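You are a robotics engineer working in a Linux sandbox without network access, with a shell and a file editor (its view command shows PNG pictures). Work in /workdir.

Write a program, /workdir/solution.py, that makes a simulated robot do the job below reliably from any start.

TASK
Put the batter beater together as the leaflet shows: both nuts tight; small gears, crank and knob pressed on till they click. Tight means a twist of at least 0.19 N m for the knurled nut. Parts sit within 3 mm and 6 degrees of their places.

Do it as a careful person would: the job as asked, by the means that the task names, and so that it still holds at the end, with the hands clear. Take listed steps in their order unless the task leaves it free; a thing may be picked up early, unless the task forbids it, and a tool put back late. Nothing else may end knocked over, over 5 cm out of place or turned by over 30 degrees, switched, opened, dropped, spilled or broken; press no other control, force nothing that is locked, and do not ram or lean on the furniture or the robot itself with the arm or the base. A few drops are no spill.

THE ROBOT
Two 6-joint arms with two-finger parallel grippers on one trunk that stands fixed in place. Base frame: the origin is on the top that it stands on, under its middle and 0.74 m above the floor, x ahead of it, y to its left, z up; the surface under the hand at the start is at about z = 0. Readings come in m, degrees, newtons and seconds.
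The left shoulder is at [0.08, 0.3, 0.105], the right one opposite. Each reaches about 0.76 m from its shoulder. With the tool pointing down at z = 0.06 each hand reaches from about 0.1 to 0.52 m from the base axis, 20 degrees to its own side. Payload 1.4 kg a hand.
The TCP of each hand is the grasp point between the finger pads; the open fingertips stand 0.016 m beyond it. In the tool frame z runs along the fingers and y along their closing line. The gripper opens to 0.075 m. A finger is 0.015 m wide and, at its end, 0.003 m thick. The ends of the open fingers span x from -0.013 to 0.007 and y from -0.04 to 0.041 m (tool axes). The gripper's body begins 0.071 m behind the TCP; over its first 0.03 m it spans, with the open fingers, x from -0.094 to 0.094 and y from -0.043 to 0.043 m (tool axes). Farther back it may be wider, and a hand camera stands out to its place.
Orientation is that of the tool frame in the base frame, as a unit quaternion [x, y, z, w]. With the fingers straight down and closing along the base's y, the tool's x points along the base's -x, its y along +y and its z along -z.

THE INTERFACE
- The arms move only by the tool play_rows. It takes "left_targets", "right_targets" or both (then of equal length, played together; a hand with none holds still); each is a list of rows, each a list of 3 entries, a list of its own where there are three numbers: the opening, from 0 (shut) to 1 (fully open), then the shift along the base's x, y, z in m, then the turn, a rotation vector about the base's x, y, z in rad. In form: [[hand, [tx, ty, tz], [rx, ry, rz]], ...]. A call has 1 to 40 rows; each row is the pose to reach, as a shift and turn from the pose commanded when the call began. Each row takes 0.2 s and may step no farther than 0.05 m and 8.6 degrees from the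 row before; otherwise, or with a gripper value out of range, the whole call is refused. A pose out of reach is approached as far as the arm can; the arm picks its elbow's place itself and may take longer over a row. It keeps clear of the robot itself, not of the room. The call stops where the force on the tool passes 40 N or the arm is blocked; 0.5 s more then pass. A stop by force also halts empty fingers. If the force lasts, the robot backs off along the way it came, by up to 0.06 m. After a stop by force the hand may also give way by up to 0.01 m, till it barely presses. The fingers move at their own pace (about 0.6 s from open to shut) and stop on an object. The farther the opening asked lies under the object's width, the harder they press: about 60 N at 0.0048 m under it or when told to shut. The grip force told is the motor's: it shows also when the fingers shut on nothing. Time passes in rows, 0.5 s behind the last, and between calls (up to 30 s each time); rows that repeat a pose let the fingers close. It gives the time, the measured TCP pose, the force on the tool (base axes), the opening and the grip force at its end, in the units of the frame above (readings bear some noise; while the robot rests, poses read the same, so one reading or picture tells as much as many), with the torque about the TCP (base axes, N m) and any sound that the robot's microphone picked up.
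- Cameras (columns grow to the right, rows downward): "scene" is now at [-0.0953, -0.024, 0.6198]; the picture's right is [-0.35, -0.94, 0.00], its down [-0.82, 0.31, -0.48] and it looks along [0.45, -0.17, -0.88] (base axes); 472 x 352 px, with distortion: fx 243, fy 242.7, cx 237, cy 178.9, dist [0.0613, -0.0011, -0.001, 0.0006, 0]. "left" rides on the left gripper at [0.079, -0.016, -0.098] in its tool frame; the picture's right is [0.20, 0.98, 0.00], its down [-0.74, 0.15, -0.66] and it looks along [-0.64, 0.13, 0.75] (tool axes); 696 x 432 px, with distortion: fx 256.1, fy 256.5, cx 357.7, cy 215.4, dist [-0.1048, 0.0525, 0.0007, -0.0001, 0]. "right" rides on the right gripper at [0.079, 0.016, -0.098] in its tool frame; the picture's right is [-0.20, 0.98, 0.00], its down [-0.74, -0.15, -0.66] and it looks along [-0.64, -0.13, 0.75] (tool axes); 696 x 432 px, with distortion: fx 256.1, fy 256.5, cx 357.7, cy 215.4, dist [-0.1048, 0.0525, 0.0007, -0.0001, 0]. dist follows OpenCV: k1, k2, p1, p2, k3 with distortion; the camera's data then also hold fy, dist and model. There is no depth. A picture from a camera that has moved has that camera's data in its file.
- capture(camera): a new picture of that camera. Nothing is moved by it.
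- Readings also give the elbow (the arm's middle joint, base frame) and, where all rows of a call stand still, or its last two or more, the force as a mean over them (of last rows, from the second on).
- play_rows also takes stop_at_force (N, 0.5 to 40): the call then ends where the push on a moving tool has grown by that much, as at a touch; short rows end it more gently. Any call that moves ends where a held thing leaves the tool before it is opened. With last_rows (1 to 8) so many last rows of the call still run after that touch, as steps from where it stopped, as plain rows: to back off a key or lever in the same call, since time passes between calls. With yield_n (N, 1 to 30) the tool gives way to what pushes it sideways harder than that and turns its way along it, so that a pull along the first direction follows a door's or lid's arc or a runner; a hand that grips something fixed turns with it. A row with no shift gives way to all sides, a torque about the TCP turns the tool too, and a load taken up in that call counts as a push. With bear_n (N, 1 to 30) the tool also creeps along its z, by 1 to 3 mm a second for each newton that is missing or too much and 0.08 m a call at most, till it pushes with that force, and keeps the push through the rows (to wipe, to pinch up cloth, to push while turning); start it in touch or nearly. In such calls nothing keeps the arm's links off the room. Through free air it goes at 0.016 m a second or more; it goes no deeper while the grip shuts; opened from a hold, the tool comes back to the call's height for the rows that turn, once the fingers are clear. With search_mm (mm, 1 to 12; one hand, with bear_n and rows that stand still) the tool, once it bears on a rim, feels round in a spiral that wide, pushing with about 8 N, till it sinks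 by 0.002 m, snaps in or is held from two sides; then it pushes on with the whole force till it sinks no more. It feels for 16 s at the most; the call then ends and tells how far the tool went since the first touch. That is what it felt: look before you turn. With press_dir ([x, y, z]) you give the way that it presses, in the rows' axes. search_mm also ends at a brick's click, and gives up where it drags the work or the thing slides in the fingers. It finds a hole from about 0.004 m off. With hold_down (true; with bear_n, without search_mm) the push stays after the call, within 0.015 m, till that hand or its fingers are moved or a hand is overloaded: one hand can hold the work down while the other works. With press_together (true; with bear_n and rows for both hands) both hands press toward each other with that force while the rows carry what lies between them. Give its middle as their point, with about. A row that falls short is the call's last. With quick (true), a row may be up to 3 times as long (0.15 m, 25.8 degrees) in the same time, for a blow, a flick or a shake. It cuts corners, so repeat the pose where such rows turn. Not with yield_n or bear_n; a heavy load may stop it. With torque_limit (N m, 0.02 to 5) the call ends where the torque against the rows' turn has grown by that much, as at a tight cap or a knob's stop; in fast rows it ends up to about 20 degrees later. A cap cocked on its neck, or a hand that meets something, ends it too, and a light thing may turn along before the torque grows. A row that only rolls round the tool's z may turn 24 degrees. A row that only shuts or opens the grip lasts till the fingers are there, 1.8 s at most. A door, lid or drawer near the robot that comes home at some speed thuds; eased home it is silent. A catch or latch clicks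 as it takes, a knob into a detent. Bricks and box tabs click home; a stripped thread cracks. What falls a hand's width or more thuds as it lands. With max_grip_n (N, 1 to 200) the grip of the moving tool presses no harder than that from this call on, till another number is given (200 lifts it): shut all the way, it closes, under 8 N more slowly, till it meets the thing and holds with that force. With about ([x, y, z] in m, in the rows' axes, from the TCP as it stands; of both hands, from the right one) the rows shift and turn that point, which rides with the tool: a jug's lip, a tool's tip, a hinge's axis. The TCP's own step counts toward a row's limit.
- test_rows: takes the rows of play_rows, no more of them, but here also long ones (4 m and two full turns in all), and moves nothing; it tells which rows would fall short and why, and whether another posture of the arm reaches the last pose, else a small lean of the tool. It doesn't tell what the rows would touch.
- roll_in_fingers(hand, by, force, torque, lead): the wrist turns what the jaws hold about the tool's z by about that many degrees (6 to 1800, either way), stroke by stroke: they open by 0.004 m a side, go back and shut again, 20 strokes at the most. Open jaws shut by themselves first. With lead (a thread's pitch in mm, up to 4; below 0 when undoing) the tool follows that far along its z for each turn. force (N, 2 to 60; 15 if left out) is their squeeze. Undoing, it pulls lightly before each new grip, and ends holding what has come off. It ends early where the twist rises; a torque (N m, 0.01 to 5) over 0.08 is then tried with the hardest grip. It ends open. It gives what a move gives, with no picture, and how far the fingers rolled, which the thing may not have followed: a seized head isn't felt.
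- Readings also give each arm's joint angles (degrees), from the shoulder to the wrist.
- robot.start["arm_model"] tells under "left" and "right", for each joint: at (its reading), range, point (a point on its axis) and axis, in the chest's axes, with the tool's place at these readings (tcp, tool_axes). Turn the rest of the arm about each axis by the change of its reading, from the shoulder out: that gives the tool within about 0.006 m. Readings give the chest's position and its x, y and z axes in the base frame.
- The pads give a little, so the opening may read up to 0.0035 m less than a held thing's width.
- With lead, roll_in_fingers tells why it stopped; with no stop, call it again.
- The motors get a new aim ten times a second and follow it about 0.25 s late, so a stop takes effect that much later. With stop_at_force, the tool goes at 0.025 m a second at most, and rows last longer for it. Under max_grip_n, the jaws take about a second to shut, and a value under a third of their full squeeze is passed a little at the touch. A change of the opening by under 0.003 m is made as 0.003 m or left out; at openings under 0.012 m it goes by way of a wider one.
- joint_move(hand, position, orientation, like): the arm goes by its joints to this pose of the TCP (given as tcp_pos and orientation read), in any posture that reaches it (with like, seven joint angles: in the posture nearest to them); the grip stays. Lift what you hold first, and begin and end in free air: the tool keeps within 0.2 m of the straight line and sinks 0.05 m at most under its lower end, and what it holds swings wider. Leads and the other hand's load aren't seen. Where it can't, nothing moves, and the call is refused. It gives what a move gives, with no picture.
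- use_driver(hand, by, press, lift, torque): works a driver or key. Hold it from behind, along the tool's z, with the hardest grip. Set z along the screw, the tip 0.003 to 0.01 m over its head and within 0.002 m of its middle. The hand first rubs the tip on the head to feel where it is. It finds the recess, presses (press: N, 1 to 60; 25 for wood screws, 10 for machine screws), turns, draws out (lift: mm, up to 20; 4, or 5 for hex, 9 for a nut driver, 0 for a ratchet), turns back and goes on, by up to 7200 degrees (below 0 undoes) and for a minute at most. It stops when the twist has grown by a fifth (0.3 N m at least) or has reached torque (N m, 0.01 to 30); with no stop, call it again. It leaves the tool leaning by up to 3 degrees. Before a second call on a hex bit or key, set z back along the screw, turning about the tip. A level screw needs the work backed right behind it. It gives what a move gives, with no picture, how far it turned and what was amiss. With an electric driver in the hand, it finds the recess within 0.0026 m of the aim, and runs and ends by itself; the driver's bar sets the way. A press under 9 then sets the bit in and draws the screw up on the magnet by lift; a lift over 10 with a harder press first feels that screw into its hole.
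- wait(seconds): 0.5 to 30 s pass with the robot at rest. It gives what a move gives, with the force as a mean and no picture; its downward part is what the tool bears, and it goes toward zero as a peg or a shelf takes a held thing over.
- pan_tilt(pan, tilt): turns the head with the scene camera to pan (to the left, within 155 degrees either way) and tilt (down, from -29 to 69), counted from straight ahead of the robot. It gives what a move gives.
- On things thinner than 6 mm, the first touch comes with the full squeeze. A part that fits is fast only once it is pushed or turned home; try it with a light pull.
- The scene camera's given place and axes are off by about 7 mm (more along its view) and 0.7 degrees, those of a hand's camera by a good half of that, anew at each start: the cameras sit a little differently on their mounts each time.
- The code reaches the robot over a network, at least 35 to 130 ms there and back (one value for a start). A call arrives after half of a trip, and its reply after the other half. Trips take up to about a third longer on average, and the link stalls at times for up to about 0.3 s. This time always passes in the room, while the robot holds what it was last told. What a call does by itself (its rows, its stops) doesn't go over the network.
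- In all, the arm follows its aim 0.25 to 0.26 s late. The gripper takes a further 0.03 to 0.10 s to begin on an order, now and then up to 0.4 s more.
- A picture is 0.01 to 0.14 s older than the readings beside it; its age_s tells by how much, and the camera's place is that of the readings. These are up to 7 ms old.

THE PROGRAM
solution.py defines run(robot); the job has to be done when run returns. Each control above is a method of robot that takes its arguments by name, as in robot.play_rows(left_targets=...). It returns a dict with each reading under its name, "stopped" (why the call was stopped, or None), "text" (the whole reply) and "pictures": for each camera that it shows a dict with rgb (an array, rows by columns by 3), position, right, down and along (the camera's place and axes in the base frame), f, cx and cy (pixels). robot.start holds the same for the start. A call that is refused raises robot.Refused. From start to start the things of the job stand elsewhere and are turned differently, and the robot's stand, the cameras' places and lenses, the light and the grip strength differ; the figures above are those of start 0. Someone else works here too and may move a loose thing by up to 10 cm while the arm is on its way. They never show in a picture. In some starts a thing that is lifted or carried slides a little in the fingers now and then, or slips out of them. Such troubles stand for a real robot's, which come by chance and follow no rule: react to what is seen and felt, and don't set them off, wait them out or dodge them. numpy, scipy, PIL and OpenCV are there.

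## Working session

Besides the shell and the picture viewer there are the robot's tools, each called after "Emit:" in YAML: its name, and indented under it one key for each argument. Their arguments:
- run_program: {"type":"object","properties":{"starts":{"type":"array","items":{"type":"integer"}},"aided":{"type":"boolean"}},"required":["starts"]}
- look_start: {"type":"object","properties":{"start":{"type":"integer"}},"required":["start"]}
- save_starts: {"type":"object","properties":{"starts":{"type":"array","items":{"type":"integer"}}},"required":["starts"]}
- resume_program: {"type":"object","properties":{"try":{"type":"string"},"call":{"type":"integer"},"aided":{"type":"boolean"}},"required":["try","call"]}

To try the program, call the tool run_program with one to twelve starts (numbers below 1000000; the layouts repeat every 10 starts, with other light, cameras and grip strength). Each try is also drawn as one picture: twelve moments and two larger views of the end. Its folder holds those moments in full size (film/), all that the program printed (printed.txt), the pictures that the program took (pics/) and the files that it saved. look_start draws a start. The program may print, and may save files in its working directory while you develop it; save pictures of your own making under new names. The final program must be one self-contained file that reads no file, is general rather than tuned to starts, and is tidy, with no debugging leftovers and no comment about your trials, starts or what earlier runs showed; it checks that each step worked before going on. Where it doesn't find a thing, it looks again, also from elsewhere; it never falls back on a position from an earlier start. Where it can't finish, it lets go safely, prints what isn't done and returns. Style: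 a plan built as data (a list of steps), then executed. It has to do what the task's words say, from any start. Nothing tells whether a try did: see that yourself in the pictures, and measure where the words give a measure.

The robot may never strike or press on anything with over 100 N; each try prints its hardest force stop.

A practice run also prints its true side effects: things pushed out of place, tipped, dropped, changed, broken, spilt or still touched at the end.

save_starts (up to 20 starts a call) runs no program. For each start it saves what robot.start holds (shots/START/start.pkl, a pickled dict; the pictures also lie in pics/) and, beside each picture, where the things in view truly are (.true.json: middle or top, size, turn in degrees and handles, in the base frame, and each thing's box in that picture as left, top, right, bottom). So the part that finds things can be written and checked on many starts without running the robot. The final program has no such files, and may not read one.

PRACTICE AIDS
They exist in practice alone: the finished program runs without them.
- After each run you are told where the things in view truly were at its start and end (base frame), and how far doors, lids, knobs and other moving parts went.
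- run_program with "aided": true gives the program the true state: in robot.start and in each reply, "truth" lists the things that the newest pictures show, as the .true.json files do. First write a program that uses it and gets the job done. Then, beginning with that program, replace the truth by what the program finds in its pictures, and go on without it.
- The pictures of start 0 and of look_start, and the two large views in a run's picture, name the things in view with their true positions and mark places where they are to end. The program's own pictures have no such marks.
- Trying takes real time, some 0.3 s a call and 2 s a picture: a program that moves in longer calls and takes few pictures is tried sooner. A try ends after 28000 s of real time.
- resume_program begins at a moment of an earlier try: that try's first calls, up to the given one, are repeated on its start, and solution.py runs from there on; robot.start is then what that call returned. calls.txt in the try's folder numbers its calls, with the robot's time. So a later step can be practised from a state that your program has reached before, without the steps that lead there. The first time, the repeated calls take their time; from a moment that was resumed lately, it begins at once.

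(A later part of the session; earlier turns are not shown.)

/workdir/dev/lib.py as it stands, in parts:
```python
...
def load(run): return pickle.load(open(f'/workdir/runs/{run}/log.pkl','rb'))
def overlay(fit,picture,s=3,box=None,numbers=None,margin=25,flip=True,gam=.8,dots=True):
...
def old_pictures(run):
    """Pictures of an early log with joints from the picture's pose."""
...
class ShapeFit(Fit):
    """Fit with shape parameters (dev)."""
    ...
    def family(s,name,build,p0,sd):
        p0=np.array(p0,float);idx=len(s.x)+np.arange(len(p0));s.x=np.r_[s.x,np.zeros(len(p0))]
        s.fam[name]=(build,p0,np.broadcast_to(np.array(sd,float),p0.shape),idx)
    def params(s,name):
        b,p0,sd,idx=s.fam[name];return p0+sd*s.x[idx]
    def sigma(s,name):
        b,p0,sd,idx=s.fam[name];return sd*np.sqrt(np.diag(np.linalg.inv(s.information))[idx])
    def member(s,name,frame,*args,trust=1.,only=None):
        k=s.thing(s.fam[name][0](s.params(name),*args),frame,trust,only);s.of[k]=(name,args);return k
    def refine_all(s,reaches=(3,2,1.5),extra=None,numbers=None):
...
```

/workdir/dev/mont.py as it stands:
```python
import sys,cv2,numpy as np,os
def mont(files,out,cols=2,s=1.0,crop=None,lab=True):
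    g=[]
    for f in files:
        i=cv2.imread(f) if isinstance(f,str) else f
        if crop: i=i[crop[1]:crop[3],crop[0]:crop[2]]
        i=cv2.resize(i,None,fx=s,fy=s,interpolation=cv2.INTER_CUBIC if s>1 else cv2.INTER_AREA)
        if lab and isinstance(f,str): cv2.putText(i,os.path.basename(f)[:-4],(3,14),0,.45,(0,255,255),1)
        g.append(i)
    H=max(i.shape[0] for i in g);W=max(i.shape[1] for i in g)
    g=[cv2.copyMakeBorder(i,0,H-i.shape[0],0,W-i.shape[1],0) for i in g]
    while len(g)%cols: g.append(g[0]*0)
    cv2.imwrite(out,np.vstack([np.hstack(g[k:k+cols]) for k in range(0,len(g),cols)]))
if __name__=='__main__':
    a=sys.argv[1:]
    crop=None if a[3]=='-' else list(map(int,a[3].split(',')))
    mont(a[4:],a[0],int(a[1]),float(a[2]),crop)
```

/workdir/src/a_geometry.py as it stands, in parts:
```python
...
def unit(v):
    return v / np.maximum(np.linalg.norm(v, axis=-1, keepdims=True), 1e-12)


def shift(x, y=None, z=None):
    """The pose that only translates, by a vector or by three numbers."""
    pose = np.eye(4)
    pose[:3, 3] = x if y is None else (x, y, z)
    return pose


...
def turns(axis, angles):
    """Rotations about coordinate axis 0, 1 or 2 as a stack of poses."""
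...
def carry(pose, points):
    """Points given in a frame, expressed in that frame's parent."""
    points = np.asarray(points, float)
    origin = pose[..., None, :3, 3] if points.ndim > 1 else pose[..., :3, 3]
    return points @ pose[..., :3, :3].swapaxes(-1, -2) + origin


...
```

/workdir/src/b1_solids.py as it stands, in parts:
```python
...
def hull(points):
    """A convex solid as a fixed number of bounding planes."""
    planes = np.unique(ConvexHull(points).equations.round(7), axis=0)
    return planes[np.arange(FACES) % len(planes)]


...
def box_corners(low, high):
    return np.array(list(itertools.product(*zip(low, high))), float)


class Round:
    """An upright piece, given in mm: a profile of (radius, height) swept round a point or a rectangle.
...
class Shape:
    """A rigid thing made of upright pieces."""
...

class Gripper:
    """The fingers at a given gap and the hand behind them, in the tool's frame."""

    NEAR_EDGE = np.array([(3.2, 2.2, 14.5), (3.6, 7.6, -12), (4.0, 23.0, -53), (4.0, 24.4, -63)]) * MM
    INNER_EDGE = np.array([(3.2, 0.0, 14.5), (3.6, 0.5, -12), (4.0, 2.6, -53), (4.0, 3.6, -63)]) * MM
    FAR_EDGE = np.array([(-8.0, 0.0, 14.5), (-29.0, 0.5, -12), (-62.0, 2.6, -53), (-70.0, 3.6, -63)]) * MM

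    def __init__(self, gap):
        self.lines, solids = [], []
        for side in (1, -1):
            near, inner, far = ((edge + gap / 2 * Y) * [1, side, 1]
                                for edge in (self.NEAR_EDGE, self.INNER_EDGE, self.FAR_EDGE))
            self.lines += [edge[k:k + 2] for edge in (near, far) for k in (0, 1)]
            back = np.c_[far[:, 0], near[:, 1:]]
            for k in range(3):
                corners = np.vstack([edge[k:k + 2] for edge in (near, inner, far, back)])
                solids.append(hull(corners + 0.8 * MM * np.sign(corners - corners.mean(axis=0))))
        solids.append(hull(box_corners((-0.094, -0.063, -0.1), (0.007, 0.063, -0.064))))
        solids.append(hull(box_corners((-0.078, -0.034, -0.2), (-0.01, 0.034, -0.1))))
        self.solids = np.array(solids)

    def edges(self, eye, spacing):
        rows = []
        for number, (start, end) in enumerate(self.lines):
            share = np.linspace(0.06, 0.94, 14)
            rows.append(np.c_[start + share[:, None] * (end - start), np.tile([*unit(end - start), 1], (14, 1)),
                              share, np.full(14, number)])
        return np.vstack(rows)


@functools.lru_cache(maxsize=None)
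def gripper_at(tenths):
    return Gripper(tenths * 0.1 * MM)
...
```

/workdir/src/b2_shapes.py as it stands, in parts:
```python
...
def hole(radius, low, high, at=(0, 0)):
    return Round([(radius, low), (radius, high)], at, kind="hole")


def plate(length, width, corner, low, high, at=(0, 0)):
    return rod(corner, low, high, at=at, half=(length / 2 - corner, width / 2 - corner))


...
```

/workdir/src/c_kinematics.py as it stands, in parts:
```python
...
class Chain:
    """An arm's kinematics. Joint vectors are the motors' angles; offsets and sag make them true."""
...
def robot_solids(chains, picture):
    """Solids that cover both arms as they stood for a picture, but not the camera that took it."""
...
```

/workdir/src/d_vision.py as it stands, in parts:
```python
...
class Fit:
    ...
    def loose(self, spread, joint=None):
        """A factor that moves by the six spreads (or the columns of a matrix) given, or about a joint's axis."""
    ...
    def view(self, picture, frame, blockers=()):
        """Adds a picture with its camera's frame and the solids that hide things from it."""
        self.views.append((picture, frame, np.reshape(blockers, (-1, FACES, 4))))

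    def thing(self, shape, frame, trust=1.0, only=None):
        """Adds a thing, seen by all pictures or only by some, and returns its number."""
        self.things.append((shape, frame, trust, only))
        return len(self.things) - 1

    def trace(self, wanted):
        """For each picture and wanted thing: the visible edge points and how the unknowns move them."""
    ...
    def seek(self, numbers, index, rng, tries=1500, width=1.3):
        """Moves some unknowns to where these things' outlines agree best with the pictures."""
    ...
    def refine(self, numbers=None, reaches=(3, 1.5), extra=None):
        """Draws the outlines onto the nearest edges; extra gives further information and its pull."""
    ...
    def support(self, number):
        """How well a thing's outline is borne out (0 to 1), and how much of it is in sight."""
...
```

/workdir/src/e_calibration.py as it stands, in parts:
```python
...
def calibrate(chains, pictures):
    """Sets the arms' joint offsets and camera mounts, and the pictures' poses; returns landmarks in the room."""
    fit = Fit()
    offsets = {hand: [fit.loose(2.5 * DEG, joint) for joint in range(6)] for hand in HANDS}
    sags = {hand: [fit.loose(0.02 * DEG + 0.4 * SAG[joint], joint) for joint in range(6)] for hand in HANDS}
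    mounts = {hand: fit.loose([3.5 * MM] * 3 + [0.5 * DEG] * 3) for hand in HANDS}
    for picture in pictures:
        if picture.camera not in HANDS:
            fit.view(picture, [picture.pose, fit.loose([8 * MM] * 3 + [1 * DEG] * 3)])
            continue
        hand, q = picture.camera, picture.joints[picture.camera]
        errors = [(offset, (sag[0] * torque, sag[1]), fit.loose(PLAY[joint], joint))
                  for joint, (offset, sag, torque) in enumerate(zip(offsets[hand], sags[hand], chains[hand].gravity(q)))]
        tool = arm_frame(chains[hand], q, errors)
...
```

```bash
cd /workdir && python3 - <<'EOF'
p='/workdir/src/b1_solids.py';s=open(p).read()
a=s.index("class Gripper:");b=s.index("@functools")
s=s[:a]+'''class Gripper:
    """The fingers at a given gap and the hand behind them, in the tool's frame."""

    OUTER_EDGE = np.array([(5.9, 2.74, 14.53), (5.93, 7.62, -12.67), (5.84, 23.63, -50.73), (5.8, 24.5, -71)]) * MM
    FAR_EDGE = np.array([(-6.5, -0.12, 13.11), (-28.13, 0.75, -10.85), (-55.57, 2.86, -40.57), (-84, 4, -71)]) * MM
    TIP_EDGE = np.array([(4.07, 0.1, 14.76), (-6.88, 0.08, 14.07)]) * MM
    SECTIONS = np.array([(16, -5, 0, 2.5), (-12, -29, 0.7, 7.5), (-51, -65, 2.9, 23.7), (-71, -84, 3.5, 24.5)]) * MM
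    MIDDLE = 0.6 * MM * Y
    BODY = (((-0.094, -0.043, -0.102), (0.007, 0.043, -0.068)), ((-0.08, -0.036, -0.2), (-0.008, 0.036, -0.1)))

    def __init__(self, gap):
        self.lines, pieces = [], [box_corners(*box) for box in self.BODY]
        for side in (1, -1):
            outer, far, tip = ((edge + gap / 2 * Y) * [1, side, 1] + self.MIDDLE
                               for edge in (self.OUTER_EDGE, self.FAR_EDGE, self.TIP_EDGE))
            self.lines += [outer[:2], outer[1:3], far[:2], far[1:3], tip]
            rings = [[(x, side * (y + gap / 2), z) for x in (6 * MM, back) for y in (inner, outside)]
                     for z, back, inner, outside in self.SECTIONS] + self.MIDDLE
            pieces += [rings[k:k + 2].reshape(-1, 3) for k in range(3)]
        self.solids = np.array([hull(piece) for piece in pieces])
        self.corners = np.vstack(pieces)

    def edges(self, eye, spacing):
        rows = []
        for number, (start, end) in enumerate(self.lines):
            share = np.linspace(0.06, 0.94, 14)
            rows.append(np.c_[start + share[:, None] * (end - start), np.tile([*unit(end - start), 1], (14, 1)),
                              share, np.full(14, number)])
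        return np.vstack(rows)


'''+s[b:]
open(p,'w').write(s)
p='/workdir/src/e_calibration.py';s=open(p).read()
s=s.replace("fit.loose([3.5 * MM] * 3 + [0.5 * DEG] * 3)","fit.loose([3 * MM, 3 * MM, 5 * MM] + [0.35 * DEG] * 3)")
open(p,'w').write(s)
EOF
sed -i '/^Gripper.edges/d' /tmp/t.py; python3 /tmp/t.py
python3 - <<'EOF'
import json,glob
for n in range(10):
    T={}
    for f in glob.glob(f'/workdir/shots/{n}/pics/*.true.json'):
        d=json.load(open(f));d=d if isinstance(d,list) else list(d.values())[-1]
        for t in d: T[(t['name'],tuple(t.get('centre',t.get('top'))))]=t
    print(n,[(t['name'][-6:],t['centre'],t['tilt'],t['foot_top_z']) for t in T.values() if t['tilt']])
EOF
```

```text
004_start0 21 time 5.655942916870117 3057 [1250. 1262. 1184.  168.  959. 1457.  823.  835.]
left [ 0.257  0.084  0.266  0.911  0.344 -2.49 ] [0.    0.044 0.09  0.263 0.634 0.   ] [-1.644  3.541 -2.214] [-0.332  0.157  0.513]
right [ 0.851  0.084  0.152  0.5    2.154 -2.434] [0.    0.037 0.112 0.259 0.673 0.   ] [ 6.27  -4.398 -2.086] [-0.329  0.161 -0.151]
rms [1.091 0.969 0.884] scale 0.9994975619699183
[ 0  5  3 10  7 12  5  8  6  0  4  9  2  6  7  7]
004_start0 21 time 5.394813299179077 2933 [1160. 1167. 1049. 1608.  741. 1241.  679.  664.]
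left [-0.196  0.843 -0.225  0.948  0.258 -2.392] [ 0.     0.017  0.092  0.184  0.747 -0.   ] [-1.603  3.401 -2.239] [-0.413  0.135  0.498]
right [ 0.457 -0.264  0.714  0.438  2.18  -2.423] [0.    0.05  0.091 0.224 0.684 0.   ] [ 6.311 -4.28  -2.068] [-0.267  0.138 -0.167]
rms [1.126 1.039 0.948] scale 0.9972599783200983
[ 5  4  6  8 10 10  3  4  4  3 13 10  5  8 10 11]
004_start0 48 time 16.492691040039062 10363 [2466. 2558. 2243. 2287. 2597. 2480. 1298. 1645.]
left [ 0.065  0.149  0.144  0.972  0.266 -2.575] [0.    0.049 0.096 0.215 0.44  0.001] [-1.288  3.337 -2.24 ] [-0.443  0.016  0.535]
right [ 0.838 -0.222  0.368  0.605  2.167 -2.26 ] [0.    0.049 0.103 0.301 0.75  0.001] [ 6.    -4.482 -2.12 ] [-0.37   0.263 -0.183]
rms [1.085 0.777 0.805] scale 0.9988033349682046
[ 6 15 23 20 24 43 30 26 12  7  8 20 43 32 29 23]
004_start3 21 time 5.099429607391357 3465 [1458. 1667. 1425.  546. 1084. 1931.  260.  705.]
left [-1.006  0.085 -0.024 -0.893  1.46  -0.305] [0.    0.053 0.11  0.258 0.641 0.   ] [-1.565  0.162 -2.445] [-0.091  0.207 -0.164]
right [-1.757  0.247  0.835  2.786 -0.314 -0.415] [ 0.     0.036  0.095  0.197  0.601 -0.   ] [-0.087  1.107  3.566] [ 0.349  0.551 -0.022]
rms [1.015 1.096 0.819] scale 1.0057212853594661
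[ 3  4  7  8  5  5 12 14 12 17  8 11  7  6  5  5]
004_start3 21 time 4.8948304653167725 3558 [1478. 1765. 1390. 1638. 1027. 1657.  331. 1071.]
left [-1.325  0.446 -0.781 -0.309  1.499 -0.102] [ 0.     0.032  0.093  0.216  0.807 -0.   ] [-1.85   0.108 -2.429] [-0.129  0.316 -0.193]
right [-1.998  0.     0.35   3.404 -0.242 -0.449] [0.    0.064 0.087 0.204 0.673 0.   ] [0.287 1.264 3.569] [ 0.433  0.396 -0.01 ]
rms [1.174 1.074 0.696] scale 1.0048703282476341
[ 0  0  3 12 11 12  7  7 11 11 15  9 11 12  7 14]
004_start3 48 time 16.4562246799469 10065 [2867. 3345. 2825. 1559. 2746. 2592. 1879. 2416.]
left [-1.182  0.066 -0.412 -0.506  1.412 -0.2  ] [0.    0.054 0.116 0.133 0.587 0.   ] [-1.616  0.099 -2.424] [-0.129  0.222 -0.189]
right [-1.808  0.017  0.486  3.217 -0.268 -0.27 ] [0.    0.058 0.087 0.316 0.763 0.   ] [-0.164  1.273  3.532] [ 0.438  0.579 -0.039]
rms [0.967 0.986 0.741] scale 1.0055409757792915
[ 6  7 12 24 17 40 32 33 36 29 41 40 46 41 25 23]
0 [('nk arm', [0.282, -0.569, 0.009], 90, [-0.004, 0.022]), ('k knob', [0.503, -0.505, 0.012], 83, [-0.008, 0.031])]
1 [('nk arm', [0.299, -0.283, 0.017], 90, [0.004, 0.03]), ('k knob', [0.273, -0.392, 0.02], 82, [0.004, 0.035])]
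2 [('nk arm', [0.355, -0.443, 0.017], 90, [0.004, 0.03]), ('k knob', [0.246, -0.444, 0.02], 82, [0.004, 0.035])]
3 [('nk arm', [0.219, -0.437, 0.009], 90, [-0.004, 0.022]), ('k knob', [0.175, -0.249, 0.012], 82, [-0.004, 0.027])]
4 [('e gear', [0.42, -0.234, 0.028], 17, [-0.001, 0.057]), ('nk arm', [0.284, -0.166, 0.017], 90, [0.004, 0.03]), ('k knob', [0.416, 0.022, 0.012], 82, [-0.004, 0.027])]
5 [('beater', [0.621, -0.355, 0.015], 103, [-0.018, 0.048]), ('nk arm', [0.503, -0.052, 0.009], 90, [-0.004, 0.022]), ('k knob', [0.492, -0.238, 0.019], 82, [0.004, 0.035])]
6 [('bridge', [0.43, 0.157, 0.028], 9, [0.0, 0.056]), ('beater', [0.465, -0.577, 0.015], 103, [-0.018, 0.048]), ('sleeve', [0.256, -0.489, 0.008], 90, [-0.003, 0.018]), ('nk arm', [0.466, -0.107, 0.009], 90, [-0.004, 0.022]), ('k knob', [0.483, -0.444, 0.02], 82, [0.004, 0.035])]
7 [('nk arm', [0.139, 0.127, 0.009], 90, [-0.004, 0.022]), ('k knob', [0.295, -0.229, 0.017], 63, [-0.008, 0.041])]
8 [('nk arm', [0.187, -0.175, 0.009], 90, [-0.004, 0.022]), ('k knob', [0.36, 0.108, 0.012], 83, [-0.008, 0.031])]
9 [('nk arm', [0.143, -0.112, 0.009], 90, [-0.004, 0.022]), ('k knob', [0.503, -0.126, 0.02], 82, [0.004, 0.035])]
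```

```bash
cd /workdir && cat >> dev/lib.py <<'EOF'
NAMES={'beater stand':'stand','beating pot':'pot','gear bridge':'bridge','gear cover':'cover','wire beater':'beater','small gear':'small gear','drive gear':'drive gear','spacer sleeve':'sleeve','knurled nut':'nut','crank arm':'crank','crank knob':'knob'}
def all_truth(P):
    T={}
    for p in P:
        for t in p.truth or []:
            if 'centre' in t:T.setdefault((t['name'],tuple(np.round(t['centre'],2))),t)
    return list(T.values())
EOF
cat > dev/prep0.py <<'EOF'
exec(open('/workdir/dev/lib.py').read())
P=old_pictures('004_start0');ch={h:Chain(h) for h in HANDS}
Q=old_pictures('003_start0')
use=[p for p in P if p.tag=='cal'][::2]+Q
calibrate(ch,use);print(calibrate.landmarks.agreeing[-15:])
for p in use:p.slopes=None;p.grain=None
pickle.dump((ch,use),open('v/set0.pkl','wb'))
for t in all_truth(use):print(t)
EOF
python3 dev/prep0.py
```

```text
[   9.   11.    6.   45.   37.  874.   60. 2328. 1924.  709.  450.   37.    6.   56.  897.]
{'name': 'beater stand', 'centre': [0.264, -0.14, 0.082], 'size': [0.23, 0.135, 0.164], 'yaw': -18.0, 'tilt': 0, 'foot_top_z': [0.0, 0.164]}
{'name': 'beating pot', 'centre': [0.246, 0.104, 0.043], 'size': [0.215, 0.134, 0.085], 'yaw': -92.0, 'tilt': 0, 'foot_top_z': [0.0, 0.085]}
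{'name': 'gear bridge', 'centre': [0.432, 0.105, 0.029], 'size': [0.212, 0.044, 0.023], 'yaw': -90.0, 'tilt': 0, 'foot_top_z': [0.017, 0.04]}
{'name': 'drive gear', 'centre': [0.395, -0.526, 0.023], 'size': [0.045, 0.045, 0.045], 'yaw': -6.0, 'tilt': 0, 'foot_top_z': [0.0, 0.045]}
{'name': 'gear cover', 'centre': [0.508, 0.105, 0.021], 'size': [0.212, 0.05, 0.008], 'yaw': -90.0, 'tilt': 0, 'foot_top_z': [0.017, 0.025]}
{'name': 'wire beater', 'centre': [0.314, -0.292, 0.065], 'size': [0.042, 0.042, 0.114], 'yaw': 141.0, 'tilt': 0, 'foot_top_z': [0.008, 0.122]}
{'name': 'spacer sleeve', 'centre': [0.175, -0.394, 0.011], 'size': [0.015, 0.015, 0.021], 'yaw': -179.0, 'tilt': 0, 'foot_top_z': [0.0, 0.021]}
{'name': 'wire beater', 'centre': [0.491, -0.085, 0.057], 'size': [0.042, 0.042, 0.114], 'yaw': 42.0, 'tilt': 0, 'foot_top_z': [0.0, 0.114]}
{'name': 'spacer sleeve', 'centre': [0.242, -0.447, 0.019], 'size': [0.015, 0.015, 0.021], 'yaw': 54.0, 'tilt': 0, 'foot_top_z': [0.008, 0.029]}
{'name': 'crank arm', 'centre': [0.282, -0.569, 0.009], 'size': [0.077, 0.021, 0.03], 'yaw': 34.0, 'tilt': 90, 'foot_top_z': [-0.004, 0.022]}
{'name': 'crank knob', 'centre': [0.503, -0.505, 0.012], 'size': [0.025, 0.025, 0.039], 'yaw': -98.0, 'tilt': 83, 'foot_top_z': [-0.008, 0.031]}
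{'name': 'small gear', 'centre': [0.36, 0.044, 0.009], 'size': [0.024, 0.024, 0.018], 'yaw': 173.0, 'tilt': 0, 'foot_top_z': [0.0, 0.019]}
{'name': 'knurled nut', 'centre': [0.417, -0.375, 0.014], 'size': [0.024, 0.024, 0.012], 'yaw': -174.0, 'tilt': 0, 'foot_top_z': [0.008, 0.02]}
{'name': 'small gear', 'centre': [0.189, -0.276, 0.009], 'size': [0.024, 0.024, 0.018], 'yaw': 15.0, 'tilt': 0, 'foot_top_z': [0.0, 0.019]}
{'name': 'knurled nut', 'centre': [0.545, -0.412, 0.006], 'size': [0.024, 0.024, 0.012], 'yaw': -141.0, 'tilt': 0, 'foot_top_z': [0.0, 0.012]}
{'name': 'plate rest', 'centre': [0.47, 0.105, 0.009], 'size': [0.15, 0.12, 0.017], 'yaw': -90.0, 'tilt': 0, 'foot_top_z': [0.0, 0.017]}
{'name': 'beater parts board', 'centre': [0.373, -0.368, 0.018], 'size': [0.21, 0.28, 0.036], 'yaw': -90.0, 'tilt': 0, 'foot_top_z': [0.0, 0.036]}
{'name': 'leaflet', 'centre': [0.647, -0.16, 0.133], 'size': [0.42, 0.193, 0.265], 'yaw': -89.0, 'tilt': 0, 'foot_top_z': [0.0, 0.265]}
{'name': 'long divider', 'centre': [0.373, -0.715, 0.051], 'size': [0.13, 0.002, 0.077], 'yaw': -90.0, 'tilt': 0, 'foot_top_z': [0.012, 0.089]}
{'name': 'short divider', 'centre': [0.288, -0.652, 0.051], 'size': [0.049, 0.002, 0.077], 'yaw': 0.0, 'tilt': 0, 'foot_top_z': [0.012, 0.089]}
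{'name': 'gift tin lid', 'centre': [0.458, -0.705, 0.022], 'size': [0.14, 0.059, 0.043], 'yaw': -88.0, 'tilt': 0, 'foot_top_z': [0.0, 0.043]}
{'name': 'short divider', 'centre': [0.288, -0.676, 0.051], 'size': [0.049, 0.002, 0.077], 'yaw': 2.0, 'tilt': 3, 'foot_top_z': [0.012, 0.089]}
```

```bash
cd /workdir && cat > dev/fitshape.py <<'EOF'
exec(open('/workdir/dev/lib.py').read())
exec(open('/workdir/dev/families.py').read())
ch,P=pickle.load(open('v/set0.pkl','rb'))
f=ShapeFit();rng=np.random.default_rng(0)
cams={}
for p in P:
    if p.tag=='cal': fr=[p.pose,f.loose([.4*MM]*3+[.06*DEG]*3)]
    else: fr=[p.pose,f.loose([1.5*MM]*3+[.2*DEG]*3)]
    f.view(p,fr,robot_solids(ch,p))
for n,(b,p0,sd) in FAM.items(): f.family(n,b,p0,sd)
K=[]
for t in all_truth(P):
    n=NAMES.get(t['name'],'board' if 'parts board' in t['name'] else None)
    if n is None:continue
    S=SHAPES[n];R=turns(2,(t['yaw']+(90 if n=='board' else 0))*DEG);c=np.array(t['centre'])
    if n=='board':c[2]=.004
    cand=[np.eye(4)]
    if t['tilt']:
        cand=[turns(2,a*DEG)@turns(0,s*t['tilt']*DEG) for a in(0,90,180,270) for s in(1,-1)]
    best=None
    for C in cand:
        g=Fit();g.views=[(p,[f.pose(fr)],bl) for p,fr,bl in f.views];L=g.loose([2*MM]*3+[1*DEG]*2+[1*DEG])
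        fr=[shift(c),L,R@C@shift(-S.middle)];g.thing(S,fr);g.seek([0],L[1],rng);g.refine([0],(3,2));sc=g.support(0)
        if best is None or sc[0]>best[0][0]:best=(sc,g.pose(fr))
    print(n,np.round(best[0],2),(carry(best[1],S.middle)-c)*1e3)
    tl=(.1 if not t['tilt'] else 5)*DEG
    K.append((n,f.member(n,[best[1],f.loose([2*MM,2*MM,.5*MM if not t['tilt'] else 2*MM,tl,tl,2*DEG])],trust=.3 if n=='board' else 1)))
t=time.time();f.refine_all((3,2,2,1.5,1.5));print(time.time()-t)
for n in FAM: print(n,f.params(n).round(2),'\n   ',f.sigma(n).round(2))
out=[]
for n,k in K:
    pose=f.pose(f.things[k][1]);print(n,np.round(f.support(k),2),pose[:3,3],pose[:3,2])
    out.append((n,pose))
for p,fr,_ in f.views:p.pose=f.pose(fr);p.slopes=p.grain=None
pickle.dump((out,P,{n:f.params(n) for n in FAM}),open('v/fit0.pkl','wb'))
EOF
cat > dev/families.py <<'EOF'
FAM={
'stand':(lambda p:Shape(plate(p[0],p[1],p[2],0,p[3]),*(Round([(p[5],p[3]),(p[5],p[6]),(p[7],p[6]+.2),(p[7],p[8]-1),(p[7]-1,p[8])],(s*p[4],0)) for s in(1,-1))),[230,135,25,12,90,5,112,3,164],[.3,.3,4,3,2,1,3,.5,.3]),
'pot':(lambda p:Shape(Round([(p[0],0),(p[1],82),(p[2],p[3])],kind='wall'),*(rod(p[4],2,p[5],.8,at=(s*p[6],0)) for s in(1,-1)),*(plate(42,p[7],p[8],p[9],p[10],(s*p[11],0)) for s in(1,-1)),*(hole(p[12],p[9],p[10],(s*p[13],0)) for s in(1,-1))),[58,66,67,85,2,32,30,36,8,70,78,86.5,7,90],[3,1,.5,.5,.5,4,2,3,3,3,3,.5,1,2]),
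'beater':(lambda p:Shape(Round([(p[0],0),(p[0],p[1]),(p[2],p[1]+p[3]),(p[2],p[4]-1.5),(p[2]-1,p[4])])),[5.5,88,2.6,1,114],[1,3,.5,.3,.5]),
'bridge':(lambda p:Shape(plate(p[0],p[1],p[2],0,p[3]),rod(p[4],p[3],p[5],1),*(hole(p[6],0,p[3],(s*p[7],0)) for s in(1,-1)),*(hole(p[8],0,p[3],(s*p[9],0)) for s in(1,-1))),[212,44,12,8,3,23,3.5,90,3.5,30],[.3,.3,3,1,.5,.5,.7,2,.7,2]),
'small gear':(lambda p:Shape(Round([(p[0],0),(p[0],p[1]),(p[2],p[1]),(p[2],p[3]-1),(p[2]-1,p[3])])),[8.5,8,7,18.5],[1,2,1,.4]),
'drive gear':(lambda p:Shape(Round([(p[0],0),(p[0],p[1]),(p[2],p[1]),(p[2],p[3]-1.5),(p[2]-1.5,p[3]),(p[4],p[3]),(p[4],p[5]-1),(p[4]-1,p[5])])),[19,7,7.5,35.5,3.3,45],[1,2,1,2,.5,.4]),
'sleeve':(lambda p:Shape(rod(p[0],0,p[1]),hole(p[2],0,p[1])),[7.5,21,4],[.4,.4,1]),
'cover':(lambda p:Shape(plate(p[0],p[1],p[2],0,p[3]),hole(p[4],0,p[3]),*(hole(p[5],0,p[3],(s*p[6],0)) for s in(1,-1))),[212,50,12,8,8.5,3.8,90],[.3,.3,3,.4,1,.7,2]),
'nut':(lambda p:Shape(rod(p[0],0,p[1],.8),hole(p[2],0,p[1])),[12,12,3.3],[.4,.4,.7]),
'crank':(lambda p:Shape(rod(p[0],0,p[1]),plate(p[2],p[3],p[4],p[5],p[6],(p[7],0)),rod(p[8],p[6],p[9],.8,at=(p[10],0))),[10.5,13,62,14,4,1,10,35.5,3,30,60],[.4,2,2,2,2,2,2,1,.5,.5,2]),
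'knob':(lambda p:Shape(Round([(p[0],0),(p[1],p[2]),(p[3],23),(p[4],29),(p[5],34),(p[6],37.8),(3,39)])),[7.5,8,17,11.5,12.5,11.3,7.5],[1,1,3,1,.5,1,2]),
'board':(lambda p:Shape(plate(p[0],p[1],1,0,p[2])),[280,210,8],[.5,.5,.5]),
}
EOF
cat > dev/showfit.py <<'EOF'
exec(open('/workdir/dev/lib.py').read())
exec(open('/workdir/dev/families.py').read())
out,P,par=pickle.load(open(sys.argv[1],'rb'));ch=pickle.load(open('v/set0.pkl','rb'))[0]
f=Fit()
for p in P:f.view(p,[p.pose],robot_solids(ch,p))
for n,pose in out:f.thing(FAM[n][0](par[n]),[pose])
ims=[];size=int(sys.argv[2]);per=int(sys.argv[3])
for name in sys.argv[4:]:
    c=[(t['weights'].sum()*(1+3*(t['picture'].tag!='cal')),t['picture'],t['thing']) for t in f.trace([k for k,(n,_) in enumerate(out) if n==name])]
    for _,p,k in sorted(c,key=lambda c:-c[0])[:per]: ims.append(overlay(f,p,size,numbers=[k],margin=10))
mont(ims,'v/a.png',2000//size)
EOF
python3 dev/fitshape.py && python3 dev/showfit.py v/fit0.pkl 490 2 "drive gear" "small gear" sleeve nut crank knob
```

```text
stand [   0.43 6603.73] [-5.278 -2.251 -0.096]
pot [   0.35 5195.58] [-7.36  -0.547 -1.991]
bridge [   0.5  5842.45] [-6.882 -1.705 -4.766]
drive gear [   0.32 1153.2 ] [-3.461 -1.224 -4.275]
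cover [   0.53 4719.51] [-6.824 -0.772 -5.652]
beater [  0.38 973.02] [-5.634 -2.314 -3.071]
sleeve [  0.59 238.64] [-5.858 -2.127 -0.29 ]
beater [   0.43 2907.11] [-6.432 -1.448 -5.033]
sleeve [  0.47 457.34] [-5.677 -1.626 -1.958]
crank [  0.37 703.36] [-4.889 -1.849 -2.979]
knob [  0.53 507.96] [-5.685 -1.632 -4.806]
small gear [   0.44 1133.97] [-7.075 -1.36  -3.653]
nut [  0.63 594.69] [-6.335 -1.543 -3.248]
small gear [  0.41 387.28] [-5.881 -3.064 -1.113]
nut [  0.53 813.16] [-6.345 -0.442 -4.72 ]
board [   0.7  3053.75] [-6.209 -1.83  -3.419]
60.84895706176758
stand [229.63 134.16  30.03  11.34  92.15   5.75 108.08   2.83 161.49] 
    [0.12 0.08 0.17 0.16 0.04 0.02 0.18 0.02 0.15]
pot [52.97 66.66 67.06 83.96  1.92 32.56 32.59 27.95  8.02 67.74 81.01 87.15  6.41 92.24] 
    [0.15 0.1  0.03 0.25 0.06 0.49 0.08 0.11 0.2  0.3  0.26 0.07 0.05 0.08]
beater [  5.82  89.84   2.85   1.29 113.12] 
    [0.03 0.22 0.03 0.21 0.19]
bridge [212.35  43.9   12.2    8.     3.71  21.21   3.14  92.27   2.91  32.48] 
    [0.16 0.06 0.21 0.09 0.05 0.16 0.05 0.08 0.04 0.06]
small gear [ 8.46  6.54  7.39 18.86] 
    [0.07 0.35 0.04 0.22]
drive gear [18.98  7.22  8.75 36.05  3.9  45.34] 
    [0.07 0.2  0.04 0.18 0.06 0.18]
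sleeve [ 7.61 20.69  4.13] 
    [0.04 0.13 0.07]
cover [211.86  50.03  12.83   6.9    9.06   3.69  92.36] 
    [0.16 0.09 0.24 0.08 0.07 0.07 0.1 ]
nut [12.22 11.51  3.08] 
    [0.06 0.11 0.1 ]
crank [10.73 13.4  61.68 13.93  5.97  0.26 11.32 34.91  2.91 29.53 58.17] 
    [0.12 0.22 0.96 0.25 0.87 0.19 0.2  0.43 0.11 0.34 0.23]
knob [ 9.09  8.62 19.62 11.24 12.83 12.13  8.14] 
    [0.1  0.17 0.6  0.26 0.13 0.19 0.62]
board [279.46 210.11   7.37] 
    [0.23 0.18 0.2 ]
stand [   0.67 6549.7 ] [ 0.257 -0.142  0.001] [ 0.013 -0.002  1.   ]
pot [   0.54 4995.34] [ 0.238  0.103 -0.002] [0.013 0.    1.   ]
bridge [   0.66 5818.26] [0.425 0.104 0.012] [-0.008  0.001  1.   ]
drive gear [   0.44 1154.7 ] [ 0.39  -0.528 -0.004] [-0.035  0.012  0.999]
cover [   0.63 4733.76] [0.501 0.104 0.012] [ 0.017 -0.001  1.   ]
beater [  0.42 871.12] [ 0.308 -0.294  0.005] [ 0.007 -0.004  1.   ]
sleeve [  0.69 236.32] [ 0.169 -0.396 -0.   ] [ 0.009 -0.007  1.   ]
beater [   0.46 2981.19] [ 0.484 -0.086 -0.005] [ 0.012 -0.001  1.   ]
sleeve [  0.58 450.5 ] [ 0.236 -0.45   0.007] [ 0.011 -0.005  1.   ]
crank [  0.47 669.11] [ 0.245 -0.574  0.009] [ 0.567 -0.824 -0.006]
knob [  0.65 550.3 ] [ 0.479 -0.5    0.004] [ 0.932 -0.336  0.136]
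small gear [   0.5  1077.96] [ 0.353  0.043 -0.005] [-0.012 -0.005  1.   ]
nut [  0.69 594.82] [ 0.411 -0.377  0.005] [-0.008  0.     1.   ]
small gear [  0.47 366.93] [ 0.183 -0.279 -0.002] [-0.023 -0.005  1.   ]
nut [  0.59 800.99] [ 0.539 -0.413 -0.005] [ 0.017 -0.013  1.   ]
board [  0.79 901.03] [ 0.366 -0.37  -0.003] [ 0.015 -0.005  1.   ]
```

View /workdir/v/a.png

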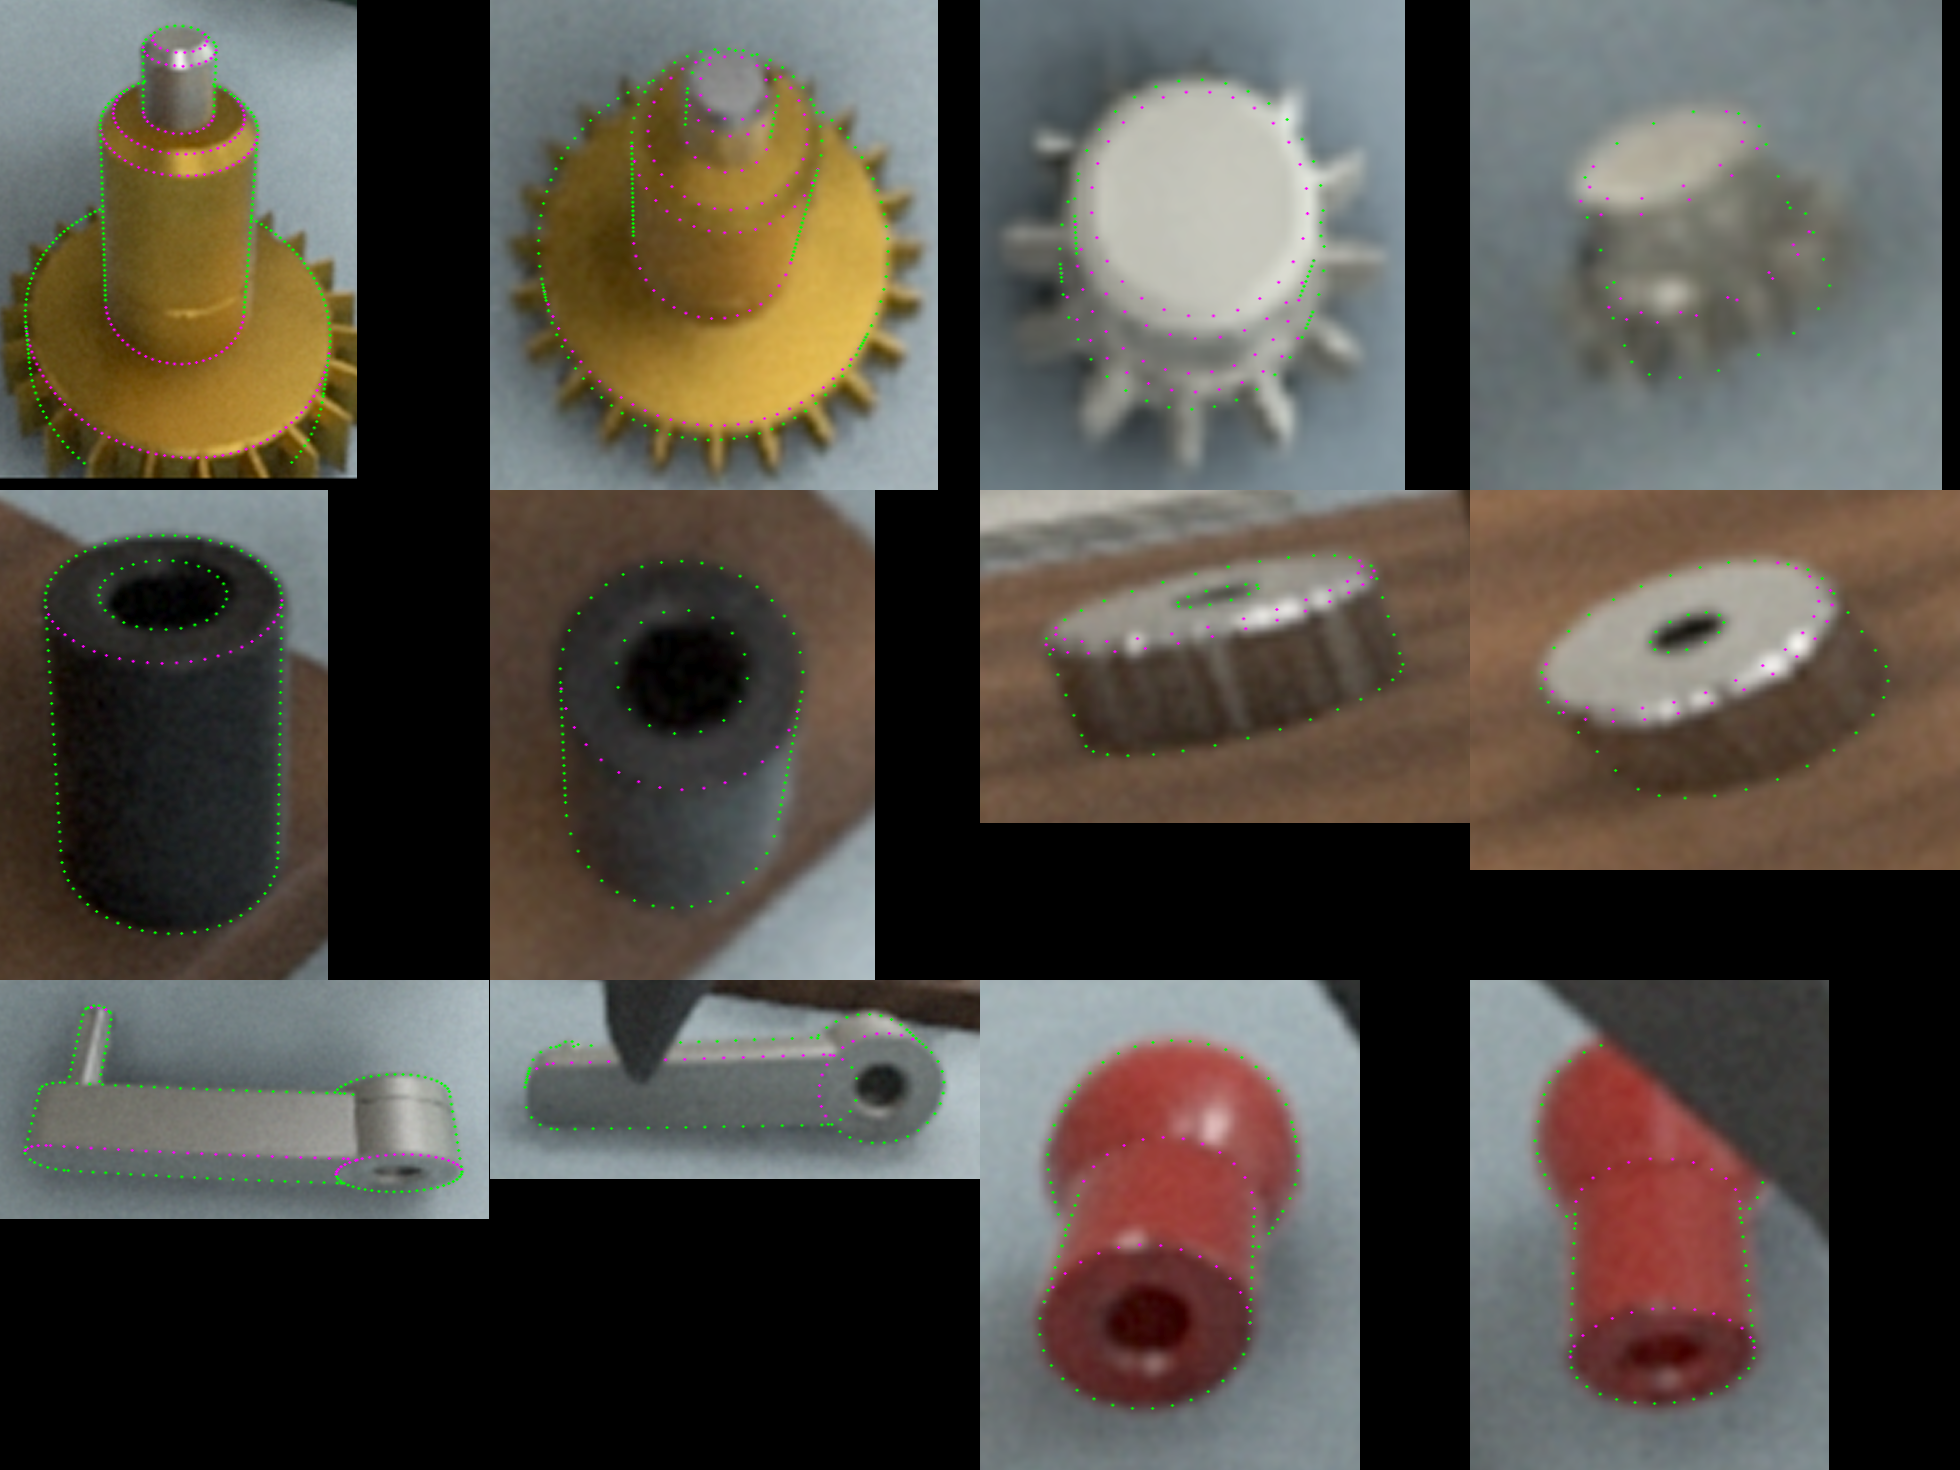

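```bash
cd /workdir && python3 dev/showfit.py v/fit0.pkl 660 3 stand pot beater && cp v/a.png v/b.png && python3 dev/showfit.py v/fit0.pkl 990 2 bridge cover
```

```text
(no output)
```

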